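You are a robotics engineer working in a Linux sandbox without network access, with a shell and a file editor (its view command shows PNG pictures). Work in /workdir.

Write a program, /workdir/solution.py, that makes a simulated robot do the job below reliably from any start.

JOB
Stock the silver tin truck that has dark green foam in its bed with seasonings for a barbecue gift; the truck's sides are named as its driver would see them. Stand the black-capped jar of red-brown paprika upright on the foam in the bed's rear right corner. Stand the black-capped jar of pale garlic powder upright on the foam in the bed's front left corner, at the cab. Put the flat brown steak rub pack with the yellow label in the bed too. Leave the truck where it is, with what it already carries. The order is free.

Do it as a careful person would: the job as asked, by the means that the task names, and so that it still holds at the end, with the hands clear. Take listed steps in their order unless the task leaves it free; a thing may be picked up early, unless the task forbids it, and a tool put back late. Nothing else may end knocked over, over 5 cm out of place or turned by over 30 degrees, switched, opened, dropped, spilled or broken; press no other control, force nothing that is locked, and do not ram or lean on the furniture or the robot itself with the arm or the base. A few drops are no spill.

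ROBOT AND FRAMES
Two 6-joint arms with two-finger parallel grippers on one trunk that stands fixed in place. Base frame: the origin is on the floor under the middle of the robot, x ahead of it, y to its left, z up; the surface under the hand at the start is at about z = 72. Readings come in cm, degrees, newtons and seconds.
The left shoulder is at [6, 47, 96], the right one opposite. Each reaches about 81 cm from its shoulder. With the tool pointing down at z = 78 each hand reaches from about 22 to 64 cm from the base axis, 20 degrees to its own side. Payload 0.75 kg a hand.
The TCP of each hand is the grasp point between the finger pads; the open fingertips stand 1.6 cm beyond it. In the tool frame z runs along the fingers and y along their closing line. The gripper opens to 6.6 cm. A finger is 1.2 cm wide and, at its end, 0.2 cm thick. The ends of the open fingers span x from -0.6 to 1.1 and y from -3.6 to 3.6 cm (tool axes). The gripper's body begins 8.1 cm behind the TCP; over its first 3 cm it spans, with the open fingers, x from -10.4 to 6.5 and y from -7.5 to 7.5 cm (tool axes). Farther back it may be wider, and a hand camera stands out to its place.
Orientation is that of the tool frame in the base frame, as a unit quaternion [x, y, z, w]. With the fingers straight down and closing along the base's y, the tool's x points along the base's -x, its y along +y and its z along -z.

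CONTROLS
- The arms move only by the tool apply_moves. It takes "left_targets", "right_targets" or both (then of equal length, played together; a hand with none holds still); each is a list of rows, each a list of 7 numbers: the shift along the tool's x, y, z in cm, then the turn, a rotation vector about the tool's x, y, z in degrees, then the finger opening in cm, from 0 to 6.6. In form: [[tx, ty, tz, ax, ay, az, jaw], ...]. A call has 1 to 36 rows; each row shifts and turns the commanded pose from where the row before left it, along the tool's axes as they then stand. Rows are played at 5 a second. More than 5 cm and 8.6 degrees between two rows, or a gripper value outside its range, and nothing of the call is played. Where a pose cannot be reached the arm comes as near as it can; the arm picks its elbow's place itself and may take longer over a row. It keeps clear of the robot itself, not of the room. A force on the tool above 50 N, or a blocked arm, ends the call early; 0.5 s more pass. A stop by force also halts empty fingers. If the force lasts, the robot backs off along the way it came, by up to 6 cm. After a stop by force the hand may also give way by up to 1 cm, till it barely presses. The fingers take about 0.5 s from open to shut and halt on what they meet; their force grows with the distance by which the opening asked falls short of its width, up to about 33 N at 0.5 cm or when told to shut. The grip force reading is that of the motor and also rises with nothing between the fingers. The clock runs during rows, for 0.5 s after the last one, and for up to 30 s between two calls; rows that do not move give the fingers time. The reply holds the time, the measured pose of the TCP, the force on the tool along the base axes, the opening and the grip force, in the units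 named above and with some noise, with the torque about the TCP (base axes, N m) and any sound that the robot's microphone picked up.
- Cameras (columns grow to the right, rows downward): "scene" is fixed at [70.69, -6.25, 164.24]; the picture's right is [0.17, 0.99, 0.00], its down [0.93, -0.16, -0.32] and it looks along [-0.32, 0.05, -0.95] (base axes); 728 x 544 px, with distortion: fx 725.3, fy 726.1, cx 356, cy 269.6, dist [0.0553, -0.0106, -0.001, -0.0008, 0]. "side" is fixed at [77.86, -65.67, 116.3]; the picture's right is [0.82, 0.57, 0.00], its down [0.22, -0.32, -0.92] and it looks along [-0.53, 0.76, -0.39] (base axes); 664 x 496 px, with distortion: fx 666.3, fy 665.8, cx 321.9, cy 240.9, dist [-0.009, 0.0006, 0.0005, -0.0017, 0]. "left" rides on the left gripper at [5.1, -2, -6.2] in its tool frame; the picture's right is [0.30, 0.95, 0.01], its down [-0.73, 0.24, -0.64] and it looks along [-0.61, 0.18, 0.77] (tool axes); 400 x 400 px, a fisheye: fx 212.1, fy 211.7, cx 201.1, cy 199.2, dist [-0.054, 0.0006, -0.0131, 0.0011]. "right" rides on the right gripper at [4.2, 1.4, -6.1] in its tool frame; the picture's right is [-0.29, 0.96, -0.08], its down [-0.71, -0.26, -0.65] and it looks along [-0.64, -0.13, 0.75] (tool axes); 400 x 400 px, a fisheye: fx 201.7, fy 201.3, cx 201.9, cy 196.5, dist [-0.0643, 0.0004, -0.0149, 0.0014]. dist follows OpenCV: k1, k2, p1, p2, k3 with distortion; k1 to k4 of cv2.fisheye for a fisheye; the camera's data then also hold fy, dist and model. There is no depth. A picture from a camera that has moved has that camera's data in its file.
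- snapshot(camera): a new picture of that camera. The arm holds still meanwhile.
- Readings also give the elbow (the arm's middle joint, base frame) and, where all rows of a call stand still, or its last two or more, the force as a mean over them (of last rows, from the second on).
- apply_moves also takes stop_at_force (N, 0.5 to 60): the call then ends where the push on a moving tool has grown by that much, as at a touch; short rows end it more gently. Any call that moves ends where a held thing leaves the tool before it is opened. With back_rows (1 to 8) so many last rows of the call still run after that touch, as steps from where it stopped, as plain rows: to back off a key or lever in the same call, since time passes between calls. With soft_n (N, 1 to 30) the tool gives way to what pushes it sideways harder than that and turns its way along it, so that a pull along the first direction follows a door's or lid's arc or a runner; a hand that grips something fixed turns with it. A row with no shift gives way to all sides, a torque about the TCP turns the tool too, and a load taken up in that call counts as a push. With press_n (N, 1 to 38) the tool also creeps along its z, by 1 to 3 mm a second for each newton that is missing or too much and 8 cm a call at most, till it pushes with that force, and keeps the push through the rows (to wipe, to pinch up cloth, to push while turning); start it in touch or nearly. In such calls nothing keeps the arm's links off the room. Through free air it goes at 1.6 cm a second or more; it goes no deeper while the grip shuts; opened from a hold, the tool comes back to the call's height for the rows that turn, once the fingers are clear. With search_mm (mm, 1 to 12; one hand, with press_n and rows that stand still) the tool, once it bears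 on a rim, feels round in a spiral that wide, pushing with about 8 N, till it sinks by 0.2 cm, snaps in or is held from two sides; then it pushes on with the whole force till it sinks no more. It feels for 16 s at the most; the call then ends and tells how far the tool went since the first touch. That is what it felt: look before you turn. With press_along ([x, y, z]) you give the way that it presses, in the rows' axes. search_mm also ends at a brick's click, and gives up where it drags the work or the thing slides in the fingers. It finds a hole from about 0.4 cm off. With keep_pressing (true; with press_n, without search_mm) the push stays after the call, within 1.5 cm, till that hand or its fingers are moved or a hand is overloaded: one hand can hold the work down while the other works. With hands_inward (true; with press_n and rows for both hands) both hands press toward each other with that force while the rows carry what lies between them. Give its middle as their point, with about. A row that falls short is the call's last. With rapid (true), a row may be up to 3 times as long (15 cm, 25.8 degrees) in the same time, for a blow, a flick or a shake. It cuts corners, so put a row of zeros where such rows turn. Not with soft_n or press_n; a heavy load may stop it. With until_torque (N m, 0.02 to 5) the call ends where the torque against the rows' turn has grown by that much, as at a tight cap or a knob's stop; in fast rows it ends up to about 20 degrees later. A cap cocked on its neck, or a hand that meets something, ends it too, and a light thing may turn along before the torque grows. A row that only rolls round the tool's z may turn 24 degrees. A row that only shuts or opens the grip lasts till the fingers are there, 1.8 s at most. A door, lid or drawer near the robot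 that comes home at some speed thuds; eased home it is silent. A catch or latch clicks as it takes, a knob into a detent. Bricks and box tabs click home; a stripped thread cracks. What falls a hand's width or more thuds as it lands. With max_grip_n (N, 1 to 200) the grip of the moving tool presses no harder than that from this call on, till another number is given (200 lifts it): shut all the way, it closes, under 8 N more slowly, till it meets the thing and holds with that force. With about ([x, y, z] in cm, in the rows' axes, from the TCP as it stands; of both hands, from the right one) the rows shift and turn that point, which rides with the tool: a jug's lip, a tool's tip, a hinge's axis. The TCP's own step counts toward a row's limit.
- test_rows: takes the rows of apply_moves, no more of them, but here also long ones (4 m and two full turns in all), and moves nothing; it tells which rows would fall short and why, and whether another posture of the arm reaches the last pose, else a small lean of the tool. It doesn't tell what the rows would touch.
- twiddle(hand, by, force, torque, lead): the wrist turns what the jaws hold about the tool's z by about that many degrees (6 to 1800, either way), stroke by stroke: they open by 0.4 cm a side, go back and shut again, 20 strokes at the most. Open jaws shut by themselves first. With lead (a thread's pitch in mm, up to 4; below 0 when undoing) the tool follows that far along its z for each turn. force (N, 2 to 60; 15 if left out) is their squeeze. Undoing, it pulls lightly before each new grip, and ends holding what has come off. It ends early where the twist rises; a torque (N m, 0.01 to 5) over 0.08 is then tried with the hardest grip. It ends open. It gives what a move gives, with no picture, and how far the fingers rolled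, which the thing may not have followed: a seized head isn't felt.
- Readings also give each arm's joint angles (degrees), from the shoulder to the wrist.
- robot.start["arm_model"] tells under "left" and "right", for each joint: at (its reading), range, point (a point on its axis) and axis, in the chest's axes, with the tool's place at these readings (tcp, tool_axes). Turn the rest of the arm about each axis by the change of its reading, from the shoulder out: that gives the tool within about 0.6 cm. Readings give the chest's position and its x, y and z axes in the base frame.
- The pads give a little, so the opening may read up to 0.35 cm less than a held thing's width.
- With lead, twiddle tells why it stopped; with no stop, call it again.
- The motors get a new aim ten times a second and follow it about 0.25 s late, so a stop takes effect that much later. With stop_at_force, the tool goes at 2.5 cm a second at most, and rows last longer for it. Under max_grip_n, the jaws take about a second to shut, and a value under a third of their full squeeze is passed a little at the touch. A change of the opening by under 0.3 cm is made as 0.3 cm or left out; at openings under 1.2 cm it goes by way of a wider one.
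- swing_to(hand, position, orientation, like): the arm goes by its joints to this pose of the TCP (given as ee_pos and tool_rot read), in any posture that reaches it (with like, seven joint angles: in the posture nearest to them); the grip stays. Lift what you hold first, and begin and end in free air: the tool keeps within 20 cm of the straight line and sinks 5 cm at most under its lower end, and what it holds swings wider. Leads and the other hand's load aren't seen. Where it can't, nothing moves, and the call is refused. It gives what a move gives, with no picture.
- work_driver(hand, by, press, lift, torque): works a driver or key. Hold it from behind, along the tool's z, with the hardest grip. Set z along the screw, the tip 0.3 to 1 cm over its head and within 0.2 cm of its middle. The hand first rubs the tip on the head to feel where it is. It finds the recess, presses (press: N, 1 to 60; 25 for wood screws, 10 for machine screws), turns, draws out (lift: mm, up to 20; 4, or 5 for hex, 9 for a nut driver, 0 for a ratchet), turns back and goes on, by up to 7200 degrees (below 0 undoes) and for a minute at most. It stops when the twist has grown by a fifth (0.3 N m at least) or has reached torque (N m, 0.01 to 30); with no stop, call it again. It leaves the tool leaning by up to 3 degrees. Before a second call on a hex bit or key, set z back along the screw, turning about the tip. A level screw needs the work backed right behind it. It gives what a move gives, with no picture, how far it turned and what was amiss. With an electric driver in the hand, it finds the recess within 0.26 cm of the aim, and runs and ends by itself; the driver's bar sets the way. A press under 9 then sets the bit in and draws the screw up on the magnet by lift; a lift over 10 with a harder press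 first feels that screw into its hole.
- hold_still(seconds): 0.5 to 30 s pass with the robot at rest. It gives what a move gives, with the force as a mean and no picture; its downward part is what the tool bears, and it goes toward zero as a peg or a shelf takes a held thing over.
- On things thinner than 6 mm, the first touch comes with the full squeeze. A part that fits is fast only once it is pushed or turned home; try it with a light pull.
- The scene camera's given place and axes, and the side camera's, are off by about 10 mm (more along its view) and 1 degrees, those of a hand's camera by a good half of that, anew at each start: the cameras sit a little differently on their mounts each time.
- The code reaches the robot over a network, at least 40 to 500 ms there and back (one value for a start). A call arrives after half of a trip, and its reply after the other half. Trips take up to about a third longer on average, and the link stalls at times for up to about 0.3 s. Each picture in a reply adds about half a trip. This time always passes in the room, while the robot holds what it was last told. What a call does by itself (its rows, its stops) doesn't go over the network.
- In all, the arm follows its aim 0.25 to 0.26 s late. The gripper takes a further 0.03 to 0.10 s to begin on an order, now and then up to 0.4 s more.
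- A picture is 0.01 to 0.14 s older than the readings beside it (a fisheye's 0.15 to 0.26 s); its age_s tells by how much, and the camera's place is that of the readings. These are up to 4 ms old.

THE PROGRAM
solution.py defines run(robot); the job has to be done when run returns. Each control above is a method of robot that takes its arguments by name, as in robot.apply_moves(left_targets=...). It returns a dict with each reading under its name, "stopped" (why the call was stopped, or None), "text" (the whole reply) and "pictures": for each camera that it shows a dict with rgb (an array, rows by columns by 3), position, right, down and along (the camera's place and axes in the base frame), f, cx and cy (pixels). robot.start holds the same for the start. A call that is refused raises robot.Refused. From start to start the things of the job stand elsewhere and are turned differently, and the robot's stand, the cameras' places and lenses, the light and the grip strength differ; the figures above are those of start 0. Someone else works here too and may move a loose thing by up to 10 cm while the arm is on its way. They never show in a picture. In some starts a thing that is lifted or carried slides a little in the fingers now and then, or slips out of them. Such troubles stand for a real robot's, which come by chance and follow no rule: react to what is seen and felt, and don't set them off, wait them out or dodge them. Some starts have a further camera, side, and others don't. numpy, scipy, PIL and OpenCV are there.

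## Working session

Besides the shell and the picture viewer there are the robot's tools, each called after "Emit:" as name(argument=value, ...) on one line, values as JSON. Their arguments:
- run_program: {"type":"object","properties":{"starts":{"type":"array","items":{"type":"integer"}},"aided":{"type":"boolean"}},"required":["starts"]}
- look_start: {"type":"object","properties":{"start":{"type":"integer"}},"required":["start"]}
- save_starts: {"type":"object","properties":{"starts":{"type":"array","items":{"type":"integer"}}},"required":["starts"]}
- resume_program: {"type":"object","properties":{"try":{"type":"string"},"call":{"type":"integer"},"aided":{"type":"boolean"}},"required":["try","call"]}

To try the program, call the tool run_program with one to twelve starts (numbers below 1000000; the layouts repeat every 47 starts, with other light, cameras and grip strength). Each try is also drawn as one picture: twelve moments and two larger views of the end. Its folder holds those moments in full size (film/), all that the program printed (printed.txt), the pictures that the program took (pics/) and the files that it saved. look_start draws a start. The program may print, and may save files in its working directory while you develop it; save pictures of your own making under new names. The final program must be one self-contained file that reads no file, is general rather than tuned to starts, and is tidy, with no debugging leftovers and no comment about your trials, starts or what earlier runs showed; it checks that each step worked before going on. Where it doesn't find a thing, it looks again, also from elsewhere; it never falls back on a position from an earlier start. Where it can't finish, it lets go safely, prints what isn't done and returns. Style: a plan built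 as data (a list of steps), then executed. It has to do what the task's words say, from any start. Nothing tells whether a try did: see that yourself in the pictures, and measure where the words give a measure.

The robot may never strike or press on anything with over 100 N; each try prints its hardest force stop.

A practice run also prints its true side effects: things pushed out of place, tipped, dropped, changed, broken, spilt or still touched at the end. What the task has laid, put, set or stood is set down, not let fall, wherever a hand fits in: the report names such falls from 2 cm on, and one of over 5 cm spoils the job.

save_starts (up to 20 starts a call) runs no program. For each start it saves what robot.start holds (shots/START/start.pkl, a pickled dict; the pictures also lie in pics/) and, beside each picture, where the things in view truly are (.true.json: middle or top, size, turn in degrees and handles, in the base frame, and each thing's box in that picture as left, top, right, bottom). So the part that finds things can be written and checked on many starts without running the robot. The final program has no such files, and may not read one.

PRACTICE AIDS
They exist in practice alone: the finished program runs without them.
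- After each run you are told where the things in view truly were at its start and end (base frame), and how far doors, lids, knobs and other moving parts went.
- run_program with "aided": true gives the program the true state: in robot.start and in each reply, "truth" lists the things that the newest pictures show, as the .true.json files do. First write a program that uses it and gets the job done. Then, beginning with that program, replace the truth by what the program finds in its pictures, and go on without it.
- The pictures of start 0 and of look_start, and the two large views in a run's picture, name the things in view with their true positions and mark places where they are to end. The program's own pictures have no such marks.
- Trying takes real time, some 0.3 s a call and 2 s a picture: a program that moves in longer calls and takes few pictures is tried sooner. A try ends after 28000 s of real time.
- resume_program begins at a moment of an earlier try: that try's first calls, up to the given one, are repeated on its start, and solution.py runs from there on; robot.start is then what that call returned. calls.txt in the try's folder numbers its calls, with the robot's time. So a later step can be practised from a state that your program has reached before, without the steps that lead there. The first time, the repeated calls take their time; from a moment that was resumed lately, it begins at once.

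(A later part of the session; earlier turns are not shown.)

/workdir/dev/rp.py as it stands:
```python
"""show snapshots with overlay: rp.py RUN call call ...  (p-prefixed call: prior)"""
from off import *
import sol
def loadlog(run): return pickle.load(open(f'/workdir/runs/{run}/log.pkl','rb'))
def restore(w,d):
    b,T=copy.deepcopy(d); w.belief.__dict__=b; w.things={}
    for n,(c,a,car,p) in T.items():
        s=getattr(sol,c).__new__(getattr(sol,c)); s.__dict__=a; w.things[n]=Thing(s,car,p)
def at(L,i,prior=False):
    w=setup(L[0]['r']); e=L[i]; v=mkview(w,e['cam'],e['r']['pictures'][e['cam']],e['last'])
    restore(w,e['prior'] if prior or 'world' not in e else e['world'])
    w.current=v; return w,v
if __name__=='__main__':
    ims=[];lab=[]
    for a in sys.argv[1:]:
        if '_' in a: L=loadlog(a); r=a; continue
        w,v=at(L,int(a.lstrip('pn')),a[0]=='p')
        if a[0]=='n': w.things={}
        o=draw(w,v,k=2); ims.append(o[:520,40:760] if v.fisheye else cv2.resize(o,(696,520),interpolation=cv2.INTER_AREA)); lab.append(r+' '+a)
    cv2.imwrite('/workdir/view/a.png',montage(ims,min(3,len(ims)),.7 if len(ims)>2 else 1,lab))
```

Emit:
run_program(starts=[3,8,1,0], aided=true)

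```text
start 3: the program ran to its end; ended at 666 s after 304 calls; force stops 0; side effects: none; picture: runs/010_start3/film.png
truly, at the start (base frame, cm): paprika jar middle [46.2, -22.9, 76.6], turned -74.0 degrees; truck bed's rear right corner top [45.4, 9.2, 76.5], turned -88.0 degrees; garlic jar middle [39.1, 19.1, 76.7], turned -137.0 degrees; truck bed's front left corner top [51.0, -1.7, 76.3], turned -88.0 degrees; steak rub pack middle [34.7, -17.1, 76.6], turned 21.0 degrees; gift truck bed top [48.1, 4.0, 76.8], turned -88.0 degrees; jar cap middle [39.1, 19.1, 80.7], turned -137.0 degrees; gift truck rear right wheel middle [41.2, 8.2, 74.7], turned to 0.0 degrees (shut 0.0, open 360.0); lemon candy bar middle [51.6, 6.9, 79.3], turned 25.0 degrees; cocoa candy bar middle [51.7, 5.1, 79.3], turned 25.0 degrees; floral foam block middle [48.1, 4.0, 75.3], turned -88.0 degrees; jar cap middle [46.2, -22.9, 80.5], turned -74.0 degrees; paper shred tuft middle [52.1, 9.8, 77.3]; paper shred tuft middle [53.6, 1.2, 78.9]; gift truck front right wheel middle [42.0, -11.1, 74.7], turned to 0.0 degrees (shut 0.0, open 360.0); gift truck rear left wheel middle [54.6, 8.7, 74.7], turned to 0.0 degrees (shut 0.0, open 360.0)
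truly, at the end (base frame, cm): paprika jar middle [44.6, 9.7, 80.9], turned -111.0 degrees; garlic jar middle [51.0, -1.4, 80.8], turned 114.0 degrees; truck bed's front left corner top [51.0, -1.5, 76.3], turned -88.0 degrees; steak rub pack middle [30.0, -19.2, 74.0], turned 30.0 degrees; gift truck bed top [48.0, 4.3, 76.8], turned -88.0 degrees; box lid middle [55.8, 59.5, 81.3], turned -72.0 degrees; wooden heart middle [46.3, -47.5, 72.5], turned -74.0 degrees; stick-on gift bow middle [51.4, 42.6, 73.2], turned -91.0 degrees; mint candy bar middle [50.4, -38.6, 72.8], turned -86.0 degrees; hot glue stick middle [62.8, -45.3, 77.7], turned 144.0 degrees; gift box middle [55.8, 59.5, 76.7], turned -72.0 degrees; hot glue stick middle [63.2, -47.6, 77.7], turned -126.0 degrees; wooden heart middle [56.6, -54.1, 72.5], turned -148.0 degrees; hot glue stick middle [65.2, -44.9, 77.7], turned 54.0 degrees; hot glue stick middle [65.6, -47.2, 77.7], turned -36.0 degrees; paper shred tuft middle [53.7, -30.1, 73.1]
truly, parts that move: gift truck rear right wheel turns from 0 (shut) to 360 (open) degrees: 0 at the start, -5.7 to 5.7 on the way, -5.7 at the end; gift truck front right wheel turns from 0 (shut) to 360 (open) degrees: 0 at the start, -5.7 to 5.7 on the way, -5.6 at the end; gift truck rear left wheel turns from 0 (shut) to 360 (open) degrees: 0 at the start, -5.7 to 5.7 on the way, -5.7 at the end; gift truck front left wheel turns from 0 (shut) to 360 (open) degrees: 0 at the start, -5.7 to 0 on the way, -5.7 at the end
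Setback: the truck is no longer where it was.
Setback: the right arm was stopped (stopped in row 5 (right hand): the held thing left the tool; the commanded pose is now the measured one).
Setback: no hand can take the steak rub pack.
Setback: no hand can take the steak rub pack.
Setback: no hand can take the steak rub pack.
Not done: the steak rub pack is not in its place.

start 8: the program ran to its end; ended at 1310 s after 502 calls; force stops 0; side effects: none; picture: runs/010_start8/film.png
truly, at the start (base frame, cm): paprika jar middle [47.1, -23.1, 76.9], turned 77.0 degrees; truck bed's rear right corner top [43.5, 12.4, 77.0], turned -85.0 degrees; garlic jar middle [41.4, 23.5, 77.2], turned -25.0 degrees; truck bed's front left corner top [49.8, 1.7, 76.8], turned -85.0 degrees; steak rub pack middle [22.2, -16.9, 77.3], turned -63.0 degrees; gift truck bed top [46.5, 7.3, 77.3], turned -85.0 degrees; jar cap middle [47.1, -23.1, 80.7], turned 77.0 degrees; jar cap middle [41.4, 23.5, 81.2], turned -25.0 degrees; gift truck front right wheel middle [41.2, -8.3, 75.2], turned to 0.0 degrees (shut 0.0, open 360.0); tin gift truck middle [47.0, 1.9, 79.1], turned -85.0 degrees; gift truck rear right wheel middle [39.4, 11.1, 75.2], turned to 0.0 degrees (shut 0.0, open 360.0); lemon candy bar middle [49.9, 10.4, 79.9], turned 6.0 degrees; cocoa candy bar middle [50.1, 8.6, 79.9], turned 18.0 degrees; gift truck front left wheel middle [54.6, -7.0, 75.2], turned to 0.0 degrees (shut 0.0, open 360.0); paper shred tuft middle [50.2, 13.4, 77.8]; paper shred tuft middle [48.6, -32.7, 73.6]
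truly, at the end (base frame, cm): paprika jar middle [43.8, 12.4, 81.3], turned -122.0 degrees; truck bed's rear right corner top [43.6, 12.2, 77.0], turned -85.0 degrees; garlic jar middle [27.7, 5.2, 77.2], turned -22.0 degrees; truck bed's front left corner top [49.8, 1.4, 76.8], turned -85.0 degrees; steak rub pack middle [44.8, 4.3, 81.9], turned -146.0 degrees; gift truck bed top [46.5, 7.1, 77.3], turned -85.0 degrees; wooden heart middle [40.2, -50.1, 72.9], turned -110.0 degrees; mint candy bar middle [43.9, -39.9, 73.2], turned -98.0 degrees; hot glue stick middle [53.7, -56.8, 78.2], turned 164.0 degrees; hot glue stick middle [55.8, -55.6, 78.2], turned 74.0 degrees; wooden heart middle [47.0, -51.3, 72.9], turned -103.0 degrees; hot glue stick middle [54.9, -58.9, 78.2], turned -106.0 degrees; hot glue stick middle [56.9, -57.8, 78.2], turned -16.0 degrees; cherry candy bar middle [53.8, -43.9, 73.2], turned -127.0 degrees; stick-on gift bow middle [52.5, 49.4, 73.7], turned -104.0 degrees; paper shred tuft middle [48.6, -32.7, 73.6]
truly, parts that move: gift truck front right wheel turns from 0 (shut) to 360 (open) degrees: 0 at the start, 0 to 5.6 on the way, 5.6 at the end; gift truck rear right wheel turns from 0 (shut) to 360 (open) degrees: 0 at the start, 0 to 5.9 on the way, 5.6 at the end; gift truck front left wheel turns from 0 (shut) to 360 (open) degrees: 0 at the start, 0 to 5.6 on the way, 5.6 at the end; gift truck rear left wheel turns from 0 (shut) to 360 (open) degrees: 0 at the start, 0 to 5.9 on the way, 5.6 at the end
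Setback: the truck is no longer where it was.
Setback: the garlic jar is no longer where it was.
Setback: the truck is no longer where it was.
Setback: the garlic jar is no longer where it was.
Setback: the truck is no longer where it was.
Setback: the paprika jar is no longer where it was.
Not done: the garlic jar is not in its place.

start 1: the program ran to its end; ended at 1331 s after 515 calls; force stops 0; side effects: none; picture: runs/010_start1/film.png
truly, at the start (base frame, cm): paprika jar middle [38.9, -26.3, 74.9], turned 164.0 degrees; truck bed's rear right corner top [49.5, 7.9, 75.0], turned -98.0 degrees; garlic jar middle [40.2, 28.9, 75.2], turned -133.0 degrees; truck bed's front left corner top [52.8, -3.5, 74.8], turned -98.0 degrees; steak rub pack middle [30.6, -25.0, 75.2], turned 174.0 degrees; gift truck bed top [51.1, 2.5, 75.3], turned -98.0 degrees; jar cap middle [40.2, 28.9, 79.0], turned -133.0 degrees; gift truck rear right wheel middle [45.3, 7.6, 73.2], turned to 0.0 degrees (shut 0.0, open 360.0); jar cap middle [38.9, -26.3, 78.4], turned 164.0 degrees; lemon candy bar middle [55.0, 4.5, 77.7], turned -1.0 degrees; cocoa candy bar middle [54.7, 2.8, 77.7], turned -1.0 degrees; paper shred tuft middle [56.1, 7.2, 75.7]; floral foam block middle [51.1, 2.5, 73.8], turned -98.0 degrees; paper shred tuft middle [54.0, -0.6, 75.9]; gift truck rear left wheel middle [58.1, 5.7, 73.2], turned to 0.0 degrees (shut 0.0, open 360.0); gift truck front right wheel middle [42.6, -10.8, 73.2], turned to 0.0 degrees (shut 0.0, open 360.0)
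truly, at the end (base frame, cm): paprika jar middle [49.8, 7.9, 79.0], turned -102.0 degrees; truck bed's rear right corner top [49.5, 7.9, 75.0], turned -99.0 degrees; garlic jar middle [52.8, -3.5, 79.4], turned 88.0 degrees; truck bed's front left corner top [52.8, -3.5, 74.8], turned -99.0 degrees; steak rub pack middle [48.9, 0.2, 79.6], turned -161.0 degrees; gift truck bed top [51.1, 2.4, 75.3], turned -98.0 degrees; wooden heart middle [41.1, -49.6, 71.1], turned -49.0 degrees; stick-on gift bow middle [49.9, 42.1, 71.8], turned -60.0 degrees; mint candy bar middle [43.1, -35.8, 71.4], turned -117.0 degrees; glue gun switch middle [58.6, -61.8, 79.9], slid to 0.0 (shut 0.0, open 0.8); wooden heart middle [52.5, -50.3, 71.1], turned -111.0 degrees; cherry candy bar middle [53.2, -39.9, 71.4], turned -89.0 degrees; hot glue stick middle [60.1, -61.2, 78.9], turned 52.0 degrees; hot glue stick middle [63.6, -45.8, 76.1], turned -165.0 degrees; hot glue gun middle [57.9, -62.2, 75.7], turned 25.0 degrees; hot glue stick middle [64.7, -43.8, 76.1], turned 106.0 degrees
truly, parts that move: gift truck rear right wheel turns from 0 (shut) to 360 (open) degrees: 0 at the start, -11.1 to 7.3 on the way, -11.1 at the end; gift truck rear left wheel turns from 0 (shut) to 360 (open) degrees: 0 at the start, -1 to 17.4 on the way, -1 at the end; gift truck front right wheel turns from 0 (shut) to 360 (open) degrees: 0 at the start, 0 to 16.8 on the way, 4.9 at the end; gift truck front left wheel turns from 0 (shut) to 360 (open) degrees: 0 at the start, 0 to 16.8 on the way, 6.3 at the end; glue gun switch slides from 0 (shut) to 8 (open) mm: 0 at the start, 0 to 0 on the way, 0 at the end; glue gun trigger turns from 0 (shut) to 26 (open) degrees: -0 at the start, -0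 to -0 on the way, -0 at the end
Setback: the garlic jar is no longer where it was.
Setback: the garlic jar is no longer where it was.
Setback: the garlic jar is no longer where it was.
Setback: the paprika jar is no longer where it was.
Setback: the paprika jar was not found.
Setback: the paprika jar is no longer where it was.
Setback: the paprika jar was not found.
Setback: the steak rub pack did not stay where it was put.
Setback: no hand can take the steak rub pack.
Setback: no hand can take the steak rub pack.
Setback: no hand can take the steak rub pack.
Not done: the garlic jar is not in its place.
Not done: the paprika jar is not in its place.
Not done: the steak rub pack is not in its place.

start 0: the program ran to its end; ended at 1202 s after 495 calls; force stops 0; side effects: steak rub pack was let fall 3 cm into its place; picture: runs/010_start0/film.png
truly, at the start (base frame, cm): paprika jar middle [48.5, -26.3, 76.1], turned 77.0 degrees; truck bed's rear right corner top [55.8, 2.6, 76.3], turned -97.0 degrees; garlic jar middle [43.9, 23.4, 76.5], turned -44.0 degrees; truck bed's front left corner top [59.4, -8.9, 76.1], turned -97.0 degrees; steak rub pack middle [28.7, -8.1, 76.4], turned 164.0 degrees; gift truck bed top [57.5, -2.9, 76.6], turned -97.0 degrees; jar cap middle [43.9, 23.4, 80.4], turned -44.0 degrees; jar cap middle [48.5, -26.3, 79.8], turned 77.0 degrees; gift truck rear right wheel middle [51.5, 2.3, 74.5], turned to 0.0 degrees (shut 0.0, open 360.0); lemon candy bar middle [61.4, -0.7, 79.1], turned 1.0 degrees; gift truck front right wheel middle [49.1, -16.6, 74.5], turned to 0.0 degrees (shut 0.0, open 360.0); cocoa candy bar middle [61.2, -2.4, 79.1], turned 3.0 degrees; floral foam block middle [57.5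, -2.9, 75.1], turned -97.0 degrees; paper shred tuft middle [62.6, 2.0, 77.1]; tin gift truck middle [56.9, -8.1, 78.3], turned -97.0 degrees; paper shred tuft middle [62.5, -6.5, 78.7]
truly, at the end (base frame, cm): paprika jar middle [56.0, 2.4, 80.4], turned 77.0 degrees; truck bed's rear right corner top [55.8, 2.5, 76.3], turned -97.0 degrees; garlic jar middle [59.4, -9.1, 80.8], turned -120.0 degrees; truck bed's front left corner top [59.5, -9.1, 76.1], turned -97.0 degrees; steak rub pack middle [57.5, -3.4, 80.9], turned -155.0 degrees; mint candy bar middle [48.3, -40.3, 72.6], turned -41.0 degrees; wooden heart middle [53.5, -52.4, 72.3], turned -59.0 degrees; wooden heart middle [59.0, -44.2, 72.3], turned -76.0 degrees; box lid middle [62.6, 61.6, 80.7], turned -69.0 degrees; hot glue stick middle [65.5, -50.4, 77.5], turned -163.0 degrees; hot glue stick middle [66.5, -48.4, 77.5], turned 108.0 degrees; paper shred tuft middle [56.9, -28.7, 73.0]; hot glue stick middle [67.6, -51.5, 77.5], turned -72.0 degrees; stick-on gift bow middle [62.0, 44.7, 73.0], turned -81.0 degrees; glue gun switch middle [66.9, -62.1, 81.4], slid to 0.0 (shut 0.0, open 0.9); hot glue stick middle [68.6, -49.5, 77.5], turned 17.0 degrees
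truly, parts that move: gift truck rear right wheel turns from 0 (shut) to 360 (open) degrees: 0 at the start, 0 to 5.7 on the way, 5.5 at the end; gift truck front right wheel turns from 0 (shut) to 360 (open) degrees: 0 at the start, 0 to 5.6 on the way, 5.6 at the end; gift truck front left wheel turns from 0 (shut) to 360 (open) degrees: 0 at the start, 0 to 5.6 on the way, 5.6 at the end; gift truck rear left wheel turns from 0 (shut) to 360 (open) degrees: 0 at the start, 0 to 5.7 on the way, 5.5 at the end; glue gun switch slides from 0 (shut) to 9 (open) mm: 0 at the start, 0 to 0 on the way, 0 at the end
Setback: the garlic jar did not stay where it was put.
Setback: the truck is no longer where it was.
Setback: the paprika jar is no longer where it was.
Setback: the paprika jar is no longer where it was.
Setback: the steak rub pack is no longer where it was.
Setback: the steak rub pack did not stay where it was put.
Not done: the paprika jar is not in its place.
```

```bash
cd /workdir; cat > dev/o.sh <<'E'
#!/bin/bash
# o.sh RUN from to [grep]
awk -v a=${2:-0} -v b=${3:-9999} '$1>=a && $1<=b' /workdir/runs/$1/out.txt | grep -E "${4:-.}" | sed -E 's/^ *([0-9]+) +[0-9]+/\1/; s/ +/ /g; s/\[ /[/g; s/ \]/]/g; s/([^0-9])0\./\1./g; s/ ln\[-?\. -?\.\]//; s/ (jar|rub pack)//g' | cut -c1-${W:-150}
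E
chmod +x dev/o.sh; dev/o.sh 010_start3 72 400 | grep -v -E "settle|> inspect|reach_th"
```

```text
74 trk gar .60 .73/.39/.82 r.02|.73/.38/.82 r.02 est[-15.45 -8.44 -4.58] err[-.05 .03 .02] tilt0 low-4.6
77 trk gar .53 .69/.45/.77 r.01|.69/.43/.77 r.01 est[-15.47 -8.45 -4.58] err[-.06 .02 .02] tilt0 low-4.6
80 trk gar .42 .57/.92/.74 r.02|.56/.92/.73 r.02 est[-15.47 -8.48 -4.57] err[-.06 -.01 .03] tilt0 low-4.6
84 trk gar .50 .58/1.86/.87 r.02|.53/.99/.85 r.02 est[-15.47 -8.45 -4.53] ln[-1. .] err[.06 .02 .07] tilt1 low-4.6
86 trk gar .48 .56/.32/.86 r.03|.55/.96/.89 r.01 est[-15.32 -8.24 -2.48] ln[-1.5 -.1] err[.06 .02 .02] tilt2 low-2.6
86 > put_down left truck est[-15.32 -8.24 -2.48] ln[-1.5 -.1] err[.06 .02 .02] tilt2 low-2.6 
90 trk gar .29 .24/.62/.47|.50/1.06/.66 r.04 est[3.49 -.82 3.22] ln[-2.5 -1.4] err[-.16 .4 .11] tilt3 low3.0
90 trk tru .00 .00/.0|.00/.0|.00/.0 
90 !! the truck is no longer where it was
91 > set_aside left est[3.48 -.81 3.22] ln[-2.4 -1.5] err[-.16 .4 .12] tilt3 low3.0 
91 > put_down left table est[3.48 -.81 3.22] ln[-2.4 -1.5] err[-.16 .4 .12] tilt3 low3.0 
95 trk gar .47 .30/.53/.76|.78/.76/.70 r.01 est[3.3 -17.22 -.53] ln[2.6 -1.6] err[-.19 .09 .16] tilt3 low-.8
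98 trk gar .44 .80/.89/.55 r.02|.76/.20/.58 r.01 est[3.41 -16.77 -3.79] ln[.2 -.1] err[-.19 .06 .11] tilt0 low-3.9
108 trk gar .52 .64/1.23/.80 r.01|.74/.26/.80 r.02 est[3.8 -16.73 -4.52] ln[.2 -.1] err[-.2 .11 .08] tilt1 low-4.6
108 > let_go left est[3.8 -16.73 -4.52] ln[.2 -.1] err[-.2 .11 .08] tilt1 low-4.6 
116 trk gar 1.15 .85/.50/.96/.82/1.13/.41 r.01|.85/.21/.95/.82/1.15/.41 r.01 est[3.89 -16.75 -4.55] ln[-.3 .1] err[-.05 -. .05] tilt0 low-4.6
116 > survey 
121 find truck [.77 .76 .77 .77] 
134 cal left .99 [.9 .9 .9 .9 .9]
148 cal right .99 [.78 .78 .78 .78 .77]
163 > stock garlic 
163 grip gar {} .38 right 32 8.29 4.21
163 > pick garlic 
169 trk gar .66 .95/.38/.69 r.00|.95/.36/.69 r.00 est[3.9 -16.76 -4.56] ln[-.3 .1] err[-.04 -.01 .04] tilt0 low-4.6
171 trk gar .80 .93/.91/.85 r.00|.93/.93/.85 r.00 est[3.93 -16.79 -4.54] ln[-.2 .1] err[-. -.03 .06] tilt0 low-4.6
173 trk gar .55 .68/1.14/.81 r.02|.65/1.02/.82 r.02 est[3.9 -16.81 -4.52] ln[-.1 .1] err[-.03 -.05 .08] tilt0 low-4.6
179 trk gar .72 .81/.66/.89 r.02|.81/.20/.89 r.02 est[3.69 -16.71 -4.34] ln[.8 -.7] err[-.06 -.02 .16] tilt1 low-4.6
181 trk gar .57 .79/.43/.72 r.02|.79/.14/.71 r.02 est[3.9 -16.89 -2.55] ln[.2 -.3] err[. .04 .15] tilt0 low-2.7
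181 > put_down right truck est[3.9 -16.89 -2.55] ln[.2 -.3] err[. .04 .15] tilt0 low-2.7
185 trk gar .11 .50/.54/.21 r-.01|.62/.24/.19 est[3.42 -1.35 3.45] ln[-.2 .7] err[.04 .03 .05] tilt1 low3.3
185 trk tru .84 .84/1.7|.88/.8|.88/.8 
188 trk gar .00 .53/.38/.17|.57/.61/.12 est[3.91 -1.28 .34] ln[. -.4] err[-.04 .02 .14] tilt0 low.2
188 trk tru .85 .85/1.2|.84/.6|.86/.4 
191 trk gar .14 .48/.22/.20 r-.03|.56/.67/.29 r-.03 est[5.34 .23 .6] ln[2. -.7] err[-.21 .07 -.] tilt1 low.6
191 trk tru .87 .87/1.0|.87/.8|.87/.8 
193 trk gar .00 .56/.30/.19|.56/.27/.18 est[5.83 1.66 .46] ln[-. .1] err[-.24 .07 -.04] tilt2 low.4
193 trk tru .81 .81/.8|.81/.6|.82/.6 
203 trk gar .15 .58/.41/.26 r-.03|.68/.33/.26 r-.03 est[5.81 2.59 .47] ln[.3 .5] err[.14 .03 .07] tilt1 low.4
203 trk tru .81 .81/1.4|.83/.8|.83/.7 
209 trk gar .00 .59/.16/.17|.53/.72/.19 est[5.44 2.7 -.47] ln[.7 -.4] err[-.3 -.13 .03] tilt1 low-.5
209 trk tru .68 .68/.7|.66/.4|.69/.4 
209 > let_go right est[5.49 2.69 -.5] ln[.7 -.4] err[-.26 -.14 .] tilt1 low-.5
218 trk gar .87 .62/.49/.59/.80/.63/.64 r.05|.66/1.61/.52/.45/.69/.67 r.03 est[5.5 2.65 -.52] ln[1. .1] err[-.22 -.15 -.02] tilt0 low-.5
218 > stock paprika 
218 grip pap {} .85 right 39 8.13 4.07
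218 > pick paprika 
222 trk pap .43 .69/.62/.62 r.20|.70/.42/.62 r.20 est[26.81 -3.13 -4.61] err[-.31 -.38 -.01] tilt0 low-4.6
226 trk pap .48 .70/.33/.69 r.21|.70/.32/.69 r.21 est[26.82 -3.12 -4.61] err[-.3 -.37 -.01] tilt0 low-4.6
229 trk pap .42 .65/.83/.65 r.14|.64/.80/.65 r.14 est[26.79 -3.12 -4.62] err[-.33 -.37 -.02] tilt0 low-4.6
233 trk pap .43 .67/.78/.65 r.19|.59/1.22/.67 r.17 est[26.74 -3.14 -4.6] ln[.2 -.8] err[-.36 -.35 -.] tilt1 low-4.6
235 trk pap .40 .63/.53/.63 r.18|.61/.06/.64 r.18 est[26.81 -3.29 -2.67] ln[.1 -.3] err[-.3 -.36 -.07] tilt1 low-2.7
235 > put_down right truck est[26.81 -3.29 -2.67] ln[.1 -.3] err[-.3 -.36 -.07] tilt1 low-2.7
239 trk pap .20 .36/.21/.36|.47/1.55/.48 r.35 est[-5.1 -2.05 2.73] ln[-2.8 6.1] err[-.63 .66 -.8] tilt2 low3.4
239 trk tru .75 .70/2.8|.85/.8|.85/.4 
243 trk pap .21 .48/.29/.44 r.33|.36/1.65/.44 est[-5.27 -2.53 .66] ln[-.2 .] err[-.28 .7 -.64] tilt6 low1.1
243 trk tru .87 .87/.6|.88/.5|.86/.5 
249 trk pap .00 .43/.44/.45|.32/1.53/.45 est[-5.49 -2.64 -.84] ln[-.1 -.2] err[-.38 .67 -.64] tilt6 low-.4
249 trk tru .80 .80/.8|.79/.9|.79/.9 
249 > let_go right est[-5.5 -2.64 -.8] ln[-.1 -.2] err[-.38 .66 -.6] tilt6 low-.4
257 trk pap .60 .74/2.29/.27/.57/.92/.71 r.22|.74/1.11/.27/.58/1.08/.71 r.22 est[-5.42 -2.92 -.28] ln[-.4 -2.9] err[.06 .07 .02] tilt2 low-.4
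257 > stock steak 
257 grip ste {} 1.26 right 18 7.01 1.14
257 > pick steak 
261 trk ste .59 .67/.72/.89|.67/.78/.89 est[20.92 -14.46 -4.6] err[. -.42 .05] tilt0 low-4.6
263 trk ste .47 .60/.98/.79|.59/.57/.80 est[20.9 -14.54 -4.59] err[-.03 -.5 .06] tilt0 low-4.6
272 trk ste .33 .56/.73/.59|.56/.65/.59 est[20.87 -14.56 -4.59] err[-.05 -.52 .06] tilt0 low-4.6
278 trk ste .53 .75/2.75/.71|.77/2.01/.74 est[21.09 -14.44 -4.72] ln[-.3 .5] err[.15 -.36 -.07] tilt0 low-4.6
280 trk ste .64 .83/.24/.78|.82/.17/.80 est[20.71 -14.1 -2.56] ln[.3 -.1] err[.2 -.28 -.11] tilt1 low-2.5
280 > put_down right truck est[20.71 -14.1 -2.56] ln[.3 -.1] err[.2 -.28 -.11] tilt1 low-2.5
281 !! the right arm was stopped (stopped in row 5 (right hand): the held thing left the tool; the commanded pose is now the measured one)
282 > let_go right est[20.39 -14.18 3.82] ln[.3 -.6] err[-2.44 4.58 11.07] tilt90 low-4.6
285 > locate steak 
296 find steak [.49 .38 .4 .23 .97 . .78 .4] est[20.68 -15.49 -3.97] ln[26.4 -50.8] err[-.13 -.63 -1.17] tilt90 low-4.6
302 trk ste .43 .39/.31/.60/.38/1.54/.71|.39/.28/.60/.38/1.50/.67 est[20.63 -15.44 -3.98] ln[27.3 -50.4] err[-.11 -.54 -1.18] tilt90 low-4.6
302 > stock steak 
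302 grip ste {} inf None
302 grip ste {} inf None
302 !! no hand can take the steak
302 > stock steak 
302 grip ste {} inf None
302 grip ste {} inf None
302 !! no hand can take the steak
302 > stock steak 
302 grip ste {} inf None
302 grip ste {} inf None
302 !! no hand can take the steak
304 end gar est[5.92 2.55 -.51] ln[1.1 .1] err[.2 -.24 -.01] tilt0 low-.5
304 end pap est[-5.42 -2.94 -.28] ln[-.4 -2.9] err[.07 .05 .02] tilt2 low-.4
304 end ste est[20.63 -15.44 -3.98] ln[27.3 -50.4] err[-.11 -.54 -1.18] tilt90 low-4.6
```

```bash
cd /workdir/dev; python3 rp.py 010_start3 86 p90 90 235 p239 239
```

```text
(no output)
```

View /workdir/view/a.png

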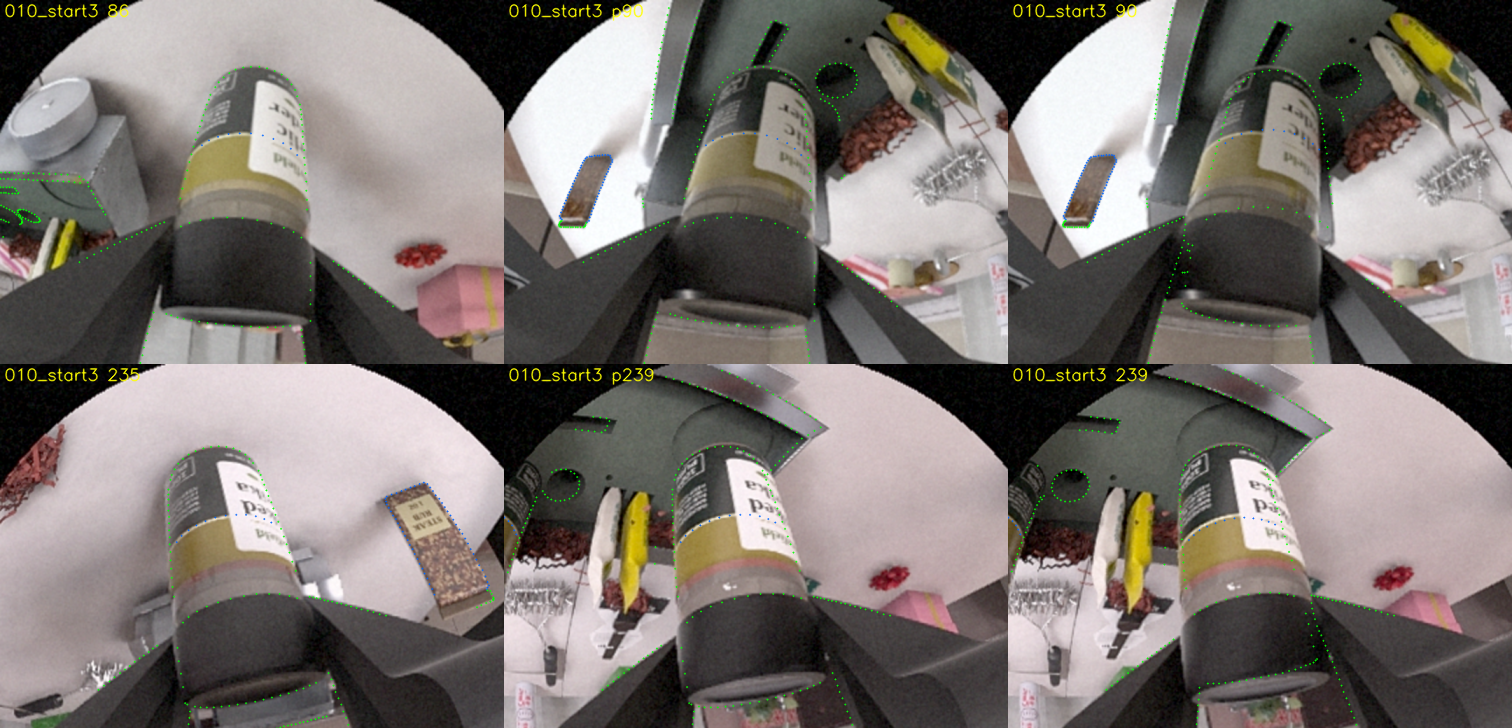

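```bash
cd /workdir; for s in 8 1 0; do echo == $s; dev/o.sh 010_start$s | grep -v -E "settle|> inspect|reach_th|> stock|> pick|> locate" | grep -B1 -E '!!|let_go|^[0-9]+ end|grip' | grep -v -E '^--|trk tru .[1-9]' | cut -c1-135; done
```

```text
== 8
75 trk gar 1.12 .65/1.30/.68/.92/1.07/.74 r.02|.65/1.21/.68/.92/1.15/.74 r.02 est[-16.58 -3.71 -4.63] err[-. -.04 .02] tilt0 low-4.7
75 grip gar {} .42 left 32 8.34 4.24
101 trk tru .00 .00/.0|.00/.0|.00/.0 
101 !! the truck is no longer where it was
115 trk gar .23 .44/.25/.70|.48/1.12/.56 r.02 est[5.14 -16.61 -5.02] ln[2.6 1.1] err[-.17 .72 -.77] tilt7 low-4.6
115 > let_go left est[5.14 -16.61 -5.02] ln[2.6 1.1] err[-.17 .72 -.77] tilt7 low-4.6 
155 cal right .92 [.79 .79 .79 .79 .79]
170 grip gar {} .37 left 32 8.36 4.25
182 trk gar .00 .57/1.13/.23 r.09|.55/.97/.24 r.09 est[5.36 -16.55 -4.51] ln[.2 -.4] err[.01 .05 .14] tilt0 low-4.7
182 !! the garlic is no longer where it was
197 trk gar .96 .70/1.65/.82/.87/.98/.45 r.02|.70/1.68/.81/.86/.99/.44 r.02 est[5.44 -16.71 -4.59] err[.07 -.08 .06] tilt0 low-4.7
197 grip gar {} .36 left 32 8.38 4.25
229 trk tru .00 .00/.0|.00/.0|.00/.0 
229 !! the truck is no longer where it was
240 trk gar .34 .58/.60/.58 r.04|.43/.30/.61 est[.6 -19.04 -4.82] ln[-.4 .1] err[.22 -.13 -.17] tilt2 low-4.7
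240 > let_go left est[.6 -19.04 -4.82] ln[-.4 .1] err[.22 -.13 -.17] tilt2 low-4.7 
281 cal right .92 [.81 .81 .81 .81 .81]
297 grip gar {} .42 left 32 8.37 4.27
303 trk gar .00 .75/.77/.08|.74/.79/.09 est[.56 -18.97 -4.48] ln[-.6 .4] err[.06 -.03 .17] tilt0 low-4.7
303 !! the garlic is no longer where it was
303 grip pap {} 1.74 right 46 7.89 3.92
323 trk tru .00 .00/.0|.00/.0|.00/.0 
323 !! the truck is no longer where it was
334 trk pap .00 .63/.98/.18|.65/.19/.20 est[9.48 -15.49 -4.47] ln[.8 -.3] err[-.04 .08 .18] tilt0 low-4.7
334 > let_go right est[9.48 -15.49 -4.47] ln[.8 -.3] err[-.04 .08 .18] tilt0 low-4.7
374 cal right .92 [.8 .8 .8 .8 .79]
389 grip pap {} .11 left 25 7.80 3.93
398 trk pap .00 .66/.71/.43 r.06|.66/.69/.43 r.06 est[9.57 -15.57 -4.45] ln[-.1 .1] err[-.02 -.07 .2] tilt0 low-4.7
398 !! the paprika is no longer where it was
399 > let_go left 
418 trk pap .94 .82/1.15/.59/.71/.72/.65 r.18|.82/1.08/.59/.71/.74/.65 r.18 est[9.51 -15.53 -4.61] err[-.07 -.03 .04] tilt0 low-4.7
418 grip pap {} .07 left 25 7.81 3.93
449 > let_go left est[-5.49 -2.31 -.2] ln[-.7 -.5] err[-.11 -.01 .05] tilt1 low-.3 
457 trk pap .58 .52/.99/.43/.49/2.50/.73 r.21|.50/2.81/.25/.28/1.13/.45 r.08 est[-5.46 -2.13 -.49] ln[-.7 -1.6] err[. -.02 -.24] tilt2 
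457 grip ste {} .45 right 25 7.12 1.25
492 > let_go right est[2.57 -2.11 .16] ln[1.6 .3] err[.06 -.14 .21] tilt0 low.0
500 trk ste .41 .40/2.32/.39/.50/2.40/.50|.42/.79/.38/.49/2.01/.35 est[2.68 -2.05 .02] ln[1.6 5.8] err[.17 .36 .05] tilt0 low.0
502 end gar est[.26 -18.98 -4.47] ln[-.6 .4] err[-.04 -.06 .18] tilt0 low-4.7
502 end pap est[-5.42 -2.16 -.49] ln[-.7 -1.6] err[.05 -.05 -.24] tilt2 low-.4
502 end ste est[2.68 -2.05 .02] ln[1.6 5.8] err[.17 .36 .05] tilt0 low.0
== 1
71 trk gar 1.18 .79/1.56/.72/.85/2.06/.72 r.03|.79/1.15/.72/.84/2.10/.72 r.03 est[-24.55 -14.89 -4.43] err[.07 -.42 .02] tilt0 low-4.5
71 grip gar {} 4.98 left 46 8.55 4.03
71 grip gar {} .20 left 18 7.81 4.03
97 trk gar .60 .74/1.05/.81 r.03|.80/.21/.80 r.03 est[5.35 -19.7 -4.13] ln[-.5 -.2] err[.24 -.13 .32] tilt0 low-4.5
97 > let_go left est[5.35 -19.7 -4.13] ln[-.5 -.2] err[.24 -.13 .32] tilt0 low-4.5 
106 trk gar 1.41 .94/.41/.95/.88/.81/.58 r.03|.94/.23/.95/.88/.81/.58 r.03 est[5.31 -19.68 -4.15] ln[-.6 .2] err[.19 -.08 .3] tilt0 low
106 grip gar {} .46 right 32 7.90 4.04
143 > let_go right est[4.57 2.57 -.58] ln[.5 -.3] err[-.78 .68 -.63] tilt9 low-.3
151 trk gar .74 .58/3.67/.61/.68/1.18/.57 r.05|.54/3.70/.29/.30/2.01/.12 r.01 est[4.9 2.33 -.06] ln[7.5 3.7] err[-.24 .1 .04] tilt8 low
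151 grip gar {} 1.35 right 32 7.91 4.05
154 trk gar .00 .72/.60/.02|.74/.64/.02 est[4.9 2.33 -.06] ln[7.5 3.7] err[-.24 .1 .04] tilt8 low-.5
154 !! the garlic is no longer where it was
169 trk gar .80 .68/1.38/.52/.81/.74/.55 r.05|.71/.86/.52/.80/1.00/.56 r.05 est[4.91 2.35 -.12] ln[7.4 3.8] err[-.23 .13 -.01] tilt8 lo
169 grip gar {} 1.48 right 32 7.91 4.04
172 trk gar .00 .65/.78/.03|.75/1.37/.07 est[4.91 2.35 -.12] ln[7.4 3.8] err[-.23 .13 -.01] tilt8 low-.5
172 !! the garlic is no longer where it was
187 trk gar .85 .71/1.83/.57/.82/1.18/.55 r.04|.71/1.20/.57/.82/1.29/.55 r.04 est[4.91 2.36 -.13] ln[7.4 3.9] err[-.23 .14 -.03] tilt8 
187 grip gar {} 1.51 right 32 7.91 4.04
190 trk gar .00 .73/.94/.02|.76/.72/.02 est[4.91 2.36 -.13] ln[7.4 3.9] err[-.23 .14 -.03] tilt8 low-.5
190 !! the garlic is no longer where it was
190 grip pap {} 1.60 right 39 7.38 3.74
229 > let_go right est[-5.33 -1.69 -.64] ln[-3. 1.2] err[-.47 .33 -.4] tilt1 low-.3
237 trk pap .45 .74/2.00/.20/.63/1.76/.59 r.25|.78/.94/.22/.58/2.68/.60 r.22 est[-5.63 -1.52 -.26] ln[.8 -4.4] err[-.39 .11 .08] tilt2 
237 grip pap {} .15 left 25 7.28 3.75
243 trk pap .00 .39/.93/.60|.32/1.11/.60 est[-5.63 -1.52 -.26] ln[.8 -4.4] err[-.39 .11 .08] tilt2 low-.4
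243 !! the paprika is no longer where it was
244 > let_go left 
312 find paprika [. . . . . . . .] 
317 !! the paprika was not found
334 trk pap .74 .48/2.28/.63/.61/3.77/.72 r.20|.58/1.88/.65/.60/4.40/.73 r.21 est[-4.79 -1.48 -.65] ln[-3.3 -3.4] err[.16 .22 -.31] til
334 grip pap {} .12 left 25 7.27 3.75
339 trk pap .00 .43/.53/.66|.36/1.26/.66 est[-4.74 -1.47 -.65] ln[-3.4 -3.4] err[.2 .23 -.31] tilt2 low-.4
339 !! the paprika is no longer where it was
340 > let_go left 
408 find paprika [. . . . . . . .] 
413 !! the paprika was not found
413 grip ste {} .80 right 25 6.76 1.17
441 > let_go right est[2.31 -2.05 .52] ln[.7 -1.] err[-.1 -.45 .52] tilt2 low.0
450 trk ste .19 .46/3.02/.41/.27/1.06/.40|.49/1.32/.35/.30/2.83/.51 est[2.59 -1.76 .68] ln[-7.1 -3.3] err[-.44 -.14 .74] tilt0 low.0
450 !! the steak did not stay where it was put
513 trk ste .50 .41/1.56/.93/.40/2.99/.29|.49/2.15/1.00/.33/.71/.45 est[6.08 -31.83 -3.8] ln[-57.1 -5.] err[-.79 -30.34 -8.1] tilt0 low
513 grip ste {} inf None
513 grip ste {} inf None
513 !! no hand can take the steak
513 grip ste {} inf None
513 grip ste {} inf None
513 !! no hand can take the steak
513 grip ste {} inf None
513 grip ste {} inf None
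513 !! no hand can take the steak
515 end gar est[5.38 2.27 -.12] ln[7.4 3.7] err[.34 .04 .08] tilt8 low-.5
515 end pap 
515 end ste est[6.08 -31.83 -3.8] ln[-57.1 -5.] err[-.79 -30.34 -8.1] tilt0 low.0
== 0
70 trk gar 1.21 .65/.88/.73/.85/.94/.87 r.03|.65/.84/.73/.84/.97/.87 r.03 est[-24.18 -16.89 -4.51] err[.27 -.18 .04] tilt0 low-4.6
70 grip gar {} inf None
70 grip gar {} .15 left 18 8.05 4.14
99 trk gar .37 .63/.48/.59 r.02|.61/.05/.61 r.02 est[.93 -26.99 -4.46] ln[-.8 -.1] err[.17 .02 .09] tilt0 low-4.6
99 > let_go left est[.93 -26.99 -4.46] ln[-.8 -.1] err[.17 .02 .09] tilt0 low-4.6 
107 trk gar 1.09 .70/.23/.88/.87/.66/.55 r.03|.71/.14/.88/.87/.63/.55 r.03 est[.91 -26.96 -4.54] ln[. .1] err[.22 .07 .01] tilt0 low-4.
107 grip gar {} .97 right 39 8.15 4.14
143 > let_go right est[5.12 2.68 .35] ln[1.1 -.3] err[. -.1 .4] tilt3 low-.2
151 trk gar .25 .37/3.64/.35/.47/3.94/.48 r.03|.58/3.77/.49/.36/1.96/.64 r.02 est[4.18 5.13 .3] ln[16.2 -17.1] err[-.29 1.19 .16] tilt8
151 !! the garlic did not stay where it was put
167 trk gar .54 .61/1.10/.50/.63/.74/.38 r.01|.63/.96/.51/.60/.32/.39 r.01 est[6.44 3.28 -.38] ln[-.2 -3.4] err[.7 .4 -.14] tilt8 low-.
167 grip pap {} 1.80 right 46 7.46 3.73
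185 trk tru .00 .00/.0|.00/.0|.00/.0 
185 !! the truck is no longer where it was
197 trk pap .21 .53/.76/.39 r.12|.52/.80/.46 r.12 est[.73 -26.71 -4.7] ln[-.6 -1.7] err[.4 .13 -.2] tilt2 low-4.6
197 > let_go right est[.73 -26.71 -4.7] ln[-.6 -1.7] err[.4 .13 -.2] tilt2 low-4.6
239 cal right 1.00 [.78 .78 .78 .78 .77]
254 grip pap {} .61 left 32 7.40 3.77
258 trk pap .00 .62/1.67/.04|.61/.82/.04 est[.68 -27.1 -4.49] ln[-.6 .5] err[.43 .02 .11] tilt0 low-4.6
258 !! the paprika is no longer where it was
259 > let_go left 
278 trk pap 1.37 .83/1.16/.81/.91/1.15/.77 r.21|.84/1.06/.81/.91/1.18/.77 r.21 est[.53 -27.04 -4.53] err[.33 .04 .07] tilt0 low-4.6
278 grip pap {} .59 left 39 7.46 3.79
307 > let_go left est[-5.15 -2.14 -.13] ln[-.3 -.4] err[.01 -.12 .07] tilt1 low-.3 
316 trk pap .55 .55/3.44/.45/.53/2.48/.58 r.19|.56/1.33/.38/.39/1.65/.53 r.22 est[-5.97 -2.34 -.15] ln[5.4 .1] err[-.31 -.17 .13] tilt3
316 grip pap {} 1.80 left 39 7.49 3.81
319 trk pap .00 .43/.97/.24|.43/.81/.24 est[-5.97 -2.34 -.15] ln[5.4 .1] err[-.31 -.17 .13] tilt3 low-.4
319 !! the paprika is no longer where it was
320 > let_go left 
323 grip ste {} .36 right 32 6.82 1.07
333 trk ste .00 .55/3.25/.18|.65/.90/.13 est[7.89 -28.13 -4.54] err[-.58 -.15 .01] tilt0 low-4.6
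333 !! the steak is no longer where it was
334 > let_go right 
353 trk ste 1.22 .72/1.23/.58/.95/1.96/.84|.73/1.11/.58/.95/1.81/.84 est[8.62 -27.96 -4.51] err[.15 .01 .04] tilt0 low-4.6
353 grip ste {} .48 right 25 6.82 1.08
388 > let_go right est[.75 -.42 3.59] ln[7.3 -5.6] err[.35 -.46 .68] tilt9 low2.6
397 trk ste .33 .49/5.51/.51/.36/3.38/.55|.61/2.52/.61/.30/2.94/.54 est[2.15 .04 3.26] ln[16.9 -3.9] err[3.13 -.29 3.1] tilt0 low.0
397 !! the steak did not stay where it was put
492 trk ste .49 .55/2.98/.35/.63/3.98/.47|.56/1.41/.31/.63/4.31/.48 est[.39 .41 .05] ln[-.2 .1] err[.08 .38 .1] tilt0 low.0
495 end gar est[6.35 3.3 -.3] ln[-.1 -3.5] err[.63 .41 -.05] tilt8 low-.6
495 end pap est[-5.95 -2.31 -.13] ln[5.4 .] err[-.28 -.15 .15] tilt2 low-.4
495 end ste est[.39 .41 .05] ln[-.2 .1] err[.08 .38 .1] tilt0 low.0
```

```bash
cd /workdir/dev; cat > snaps.py <<'E'
from rp import *
L=loadlog(sys.argv[1]); a,b=map(int,sys.argv[2:4])
print([f"{i}{e['cam'][0]}" for i,e in enumerate(L) if e['kind']=='snap' and a<=i<=b])
E
python3 snaps.py 010_start0 120 170;  python3 snaps.py 010_start0 290 400; python3 rp.py 010_start0 143 151 167 316 388 397
```

```text
['122r', '124r', '128r', '130r', '132r', '134r', '139r', '143r', '149r', '151r', '154s', '155l', '156r', '159r', '162r', '165r', '167r']
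['291l', '293l', '297l', '299l', '307l', '313l', '316l', '319l', '329r', '331r', '333r', '340s', '341l', '342r', '345r', '348r', '351r', '353r', '356r', '358r', '360r', '363r', '365r', '369r', '377r', '388r', '394r', '397r', '400s']
```

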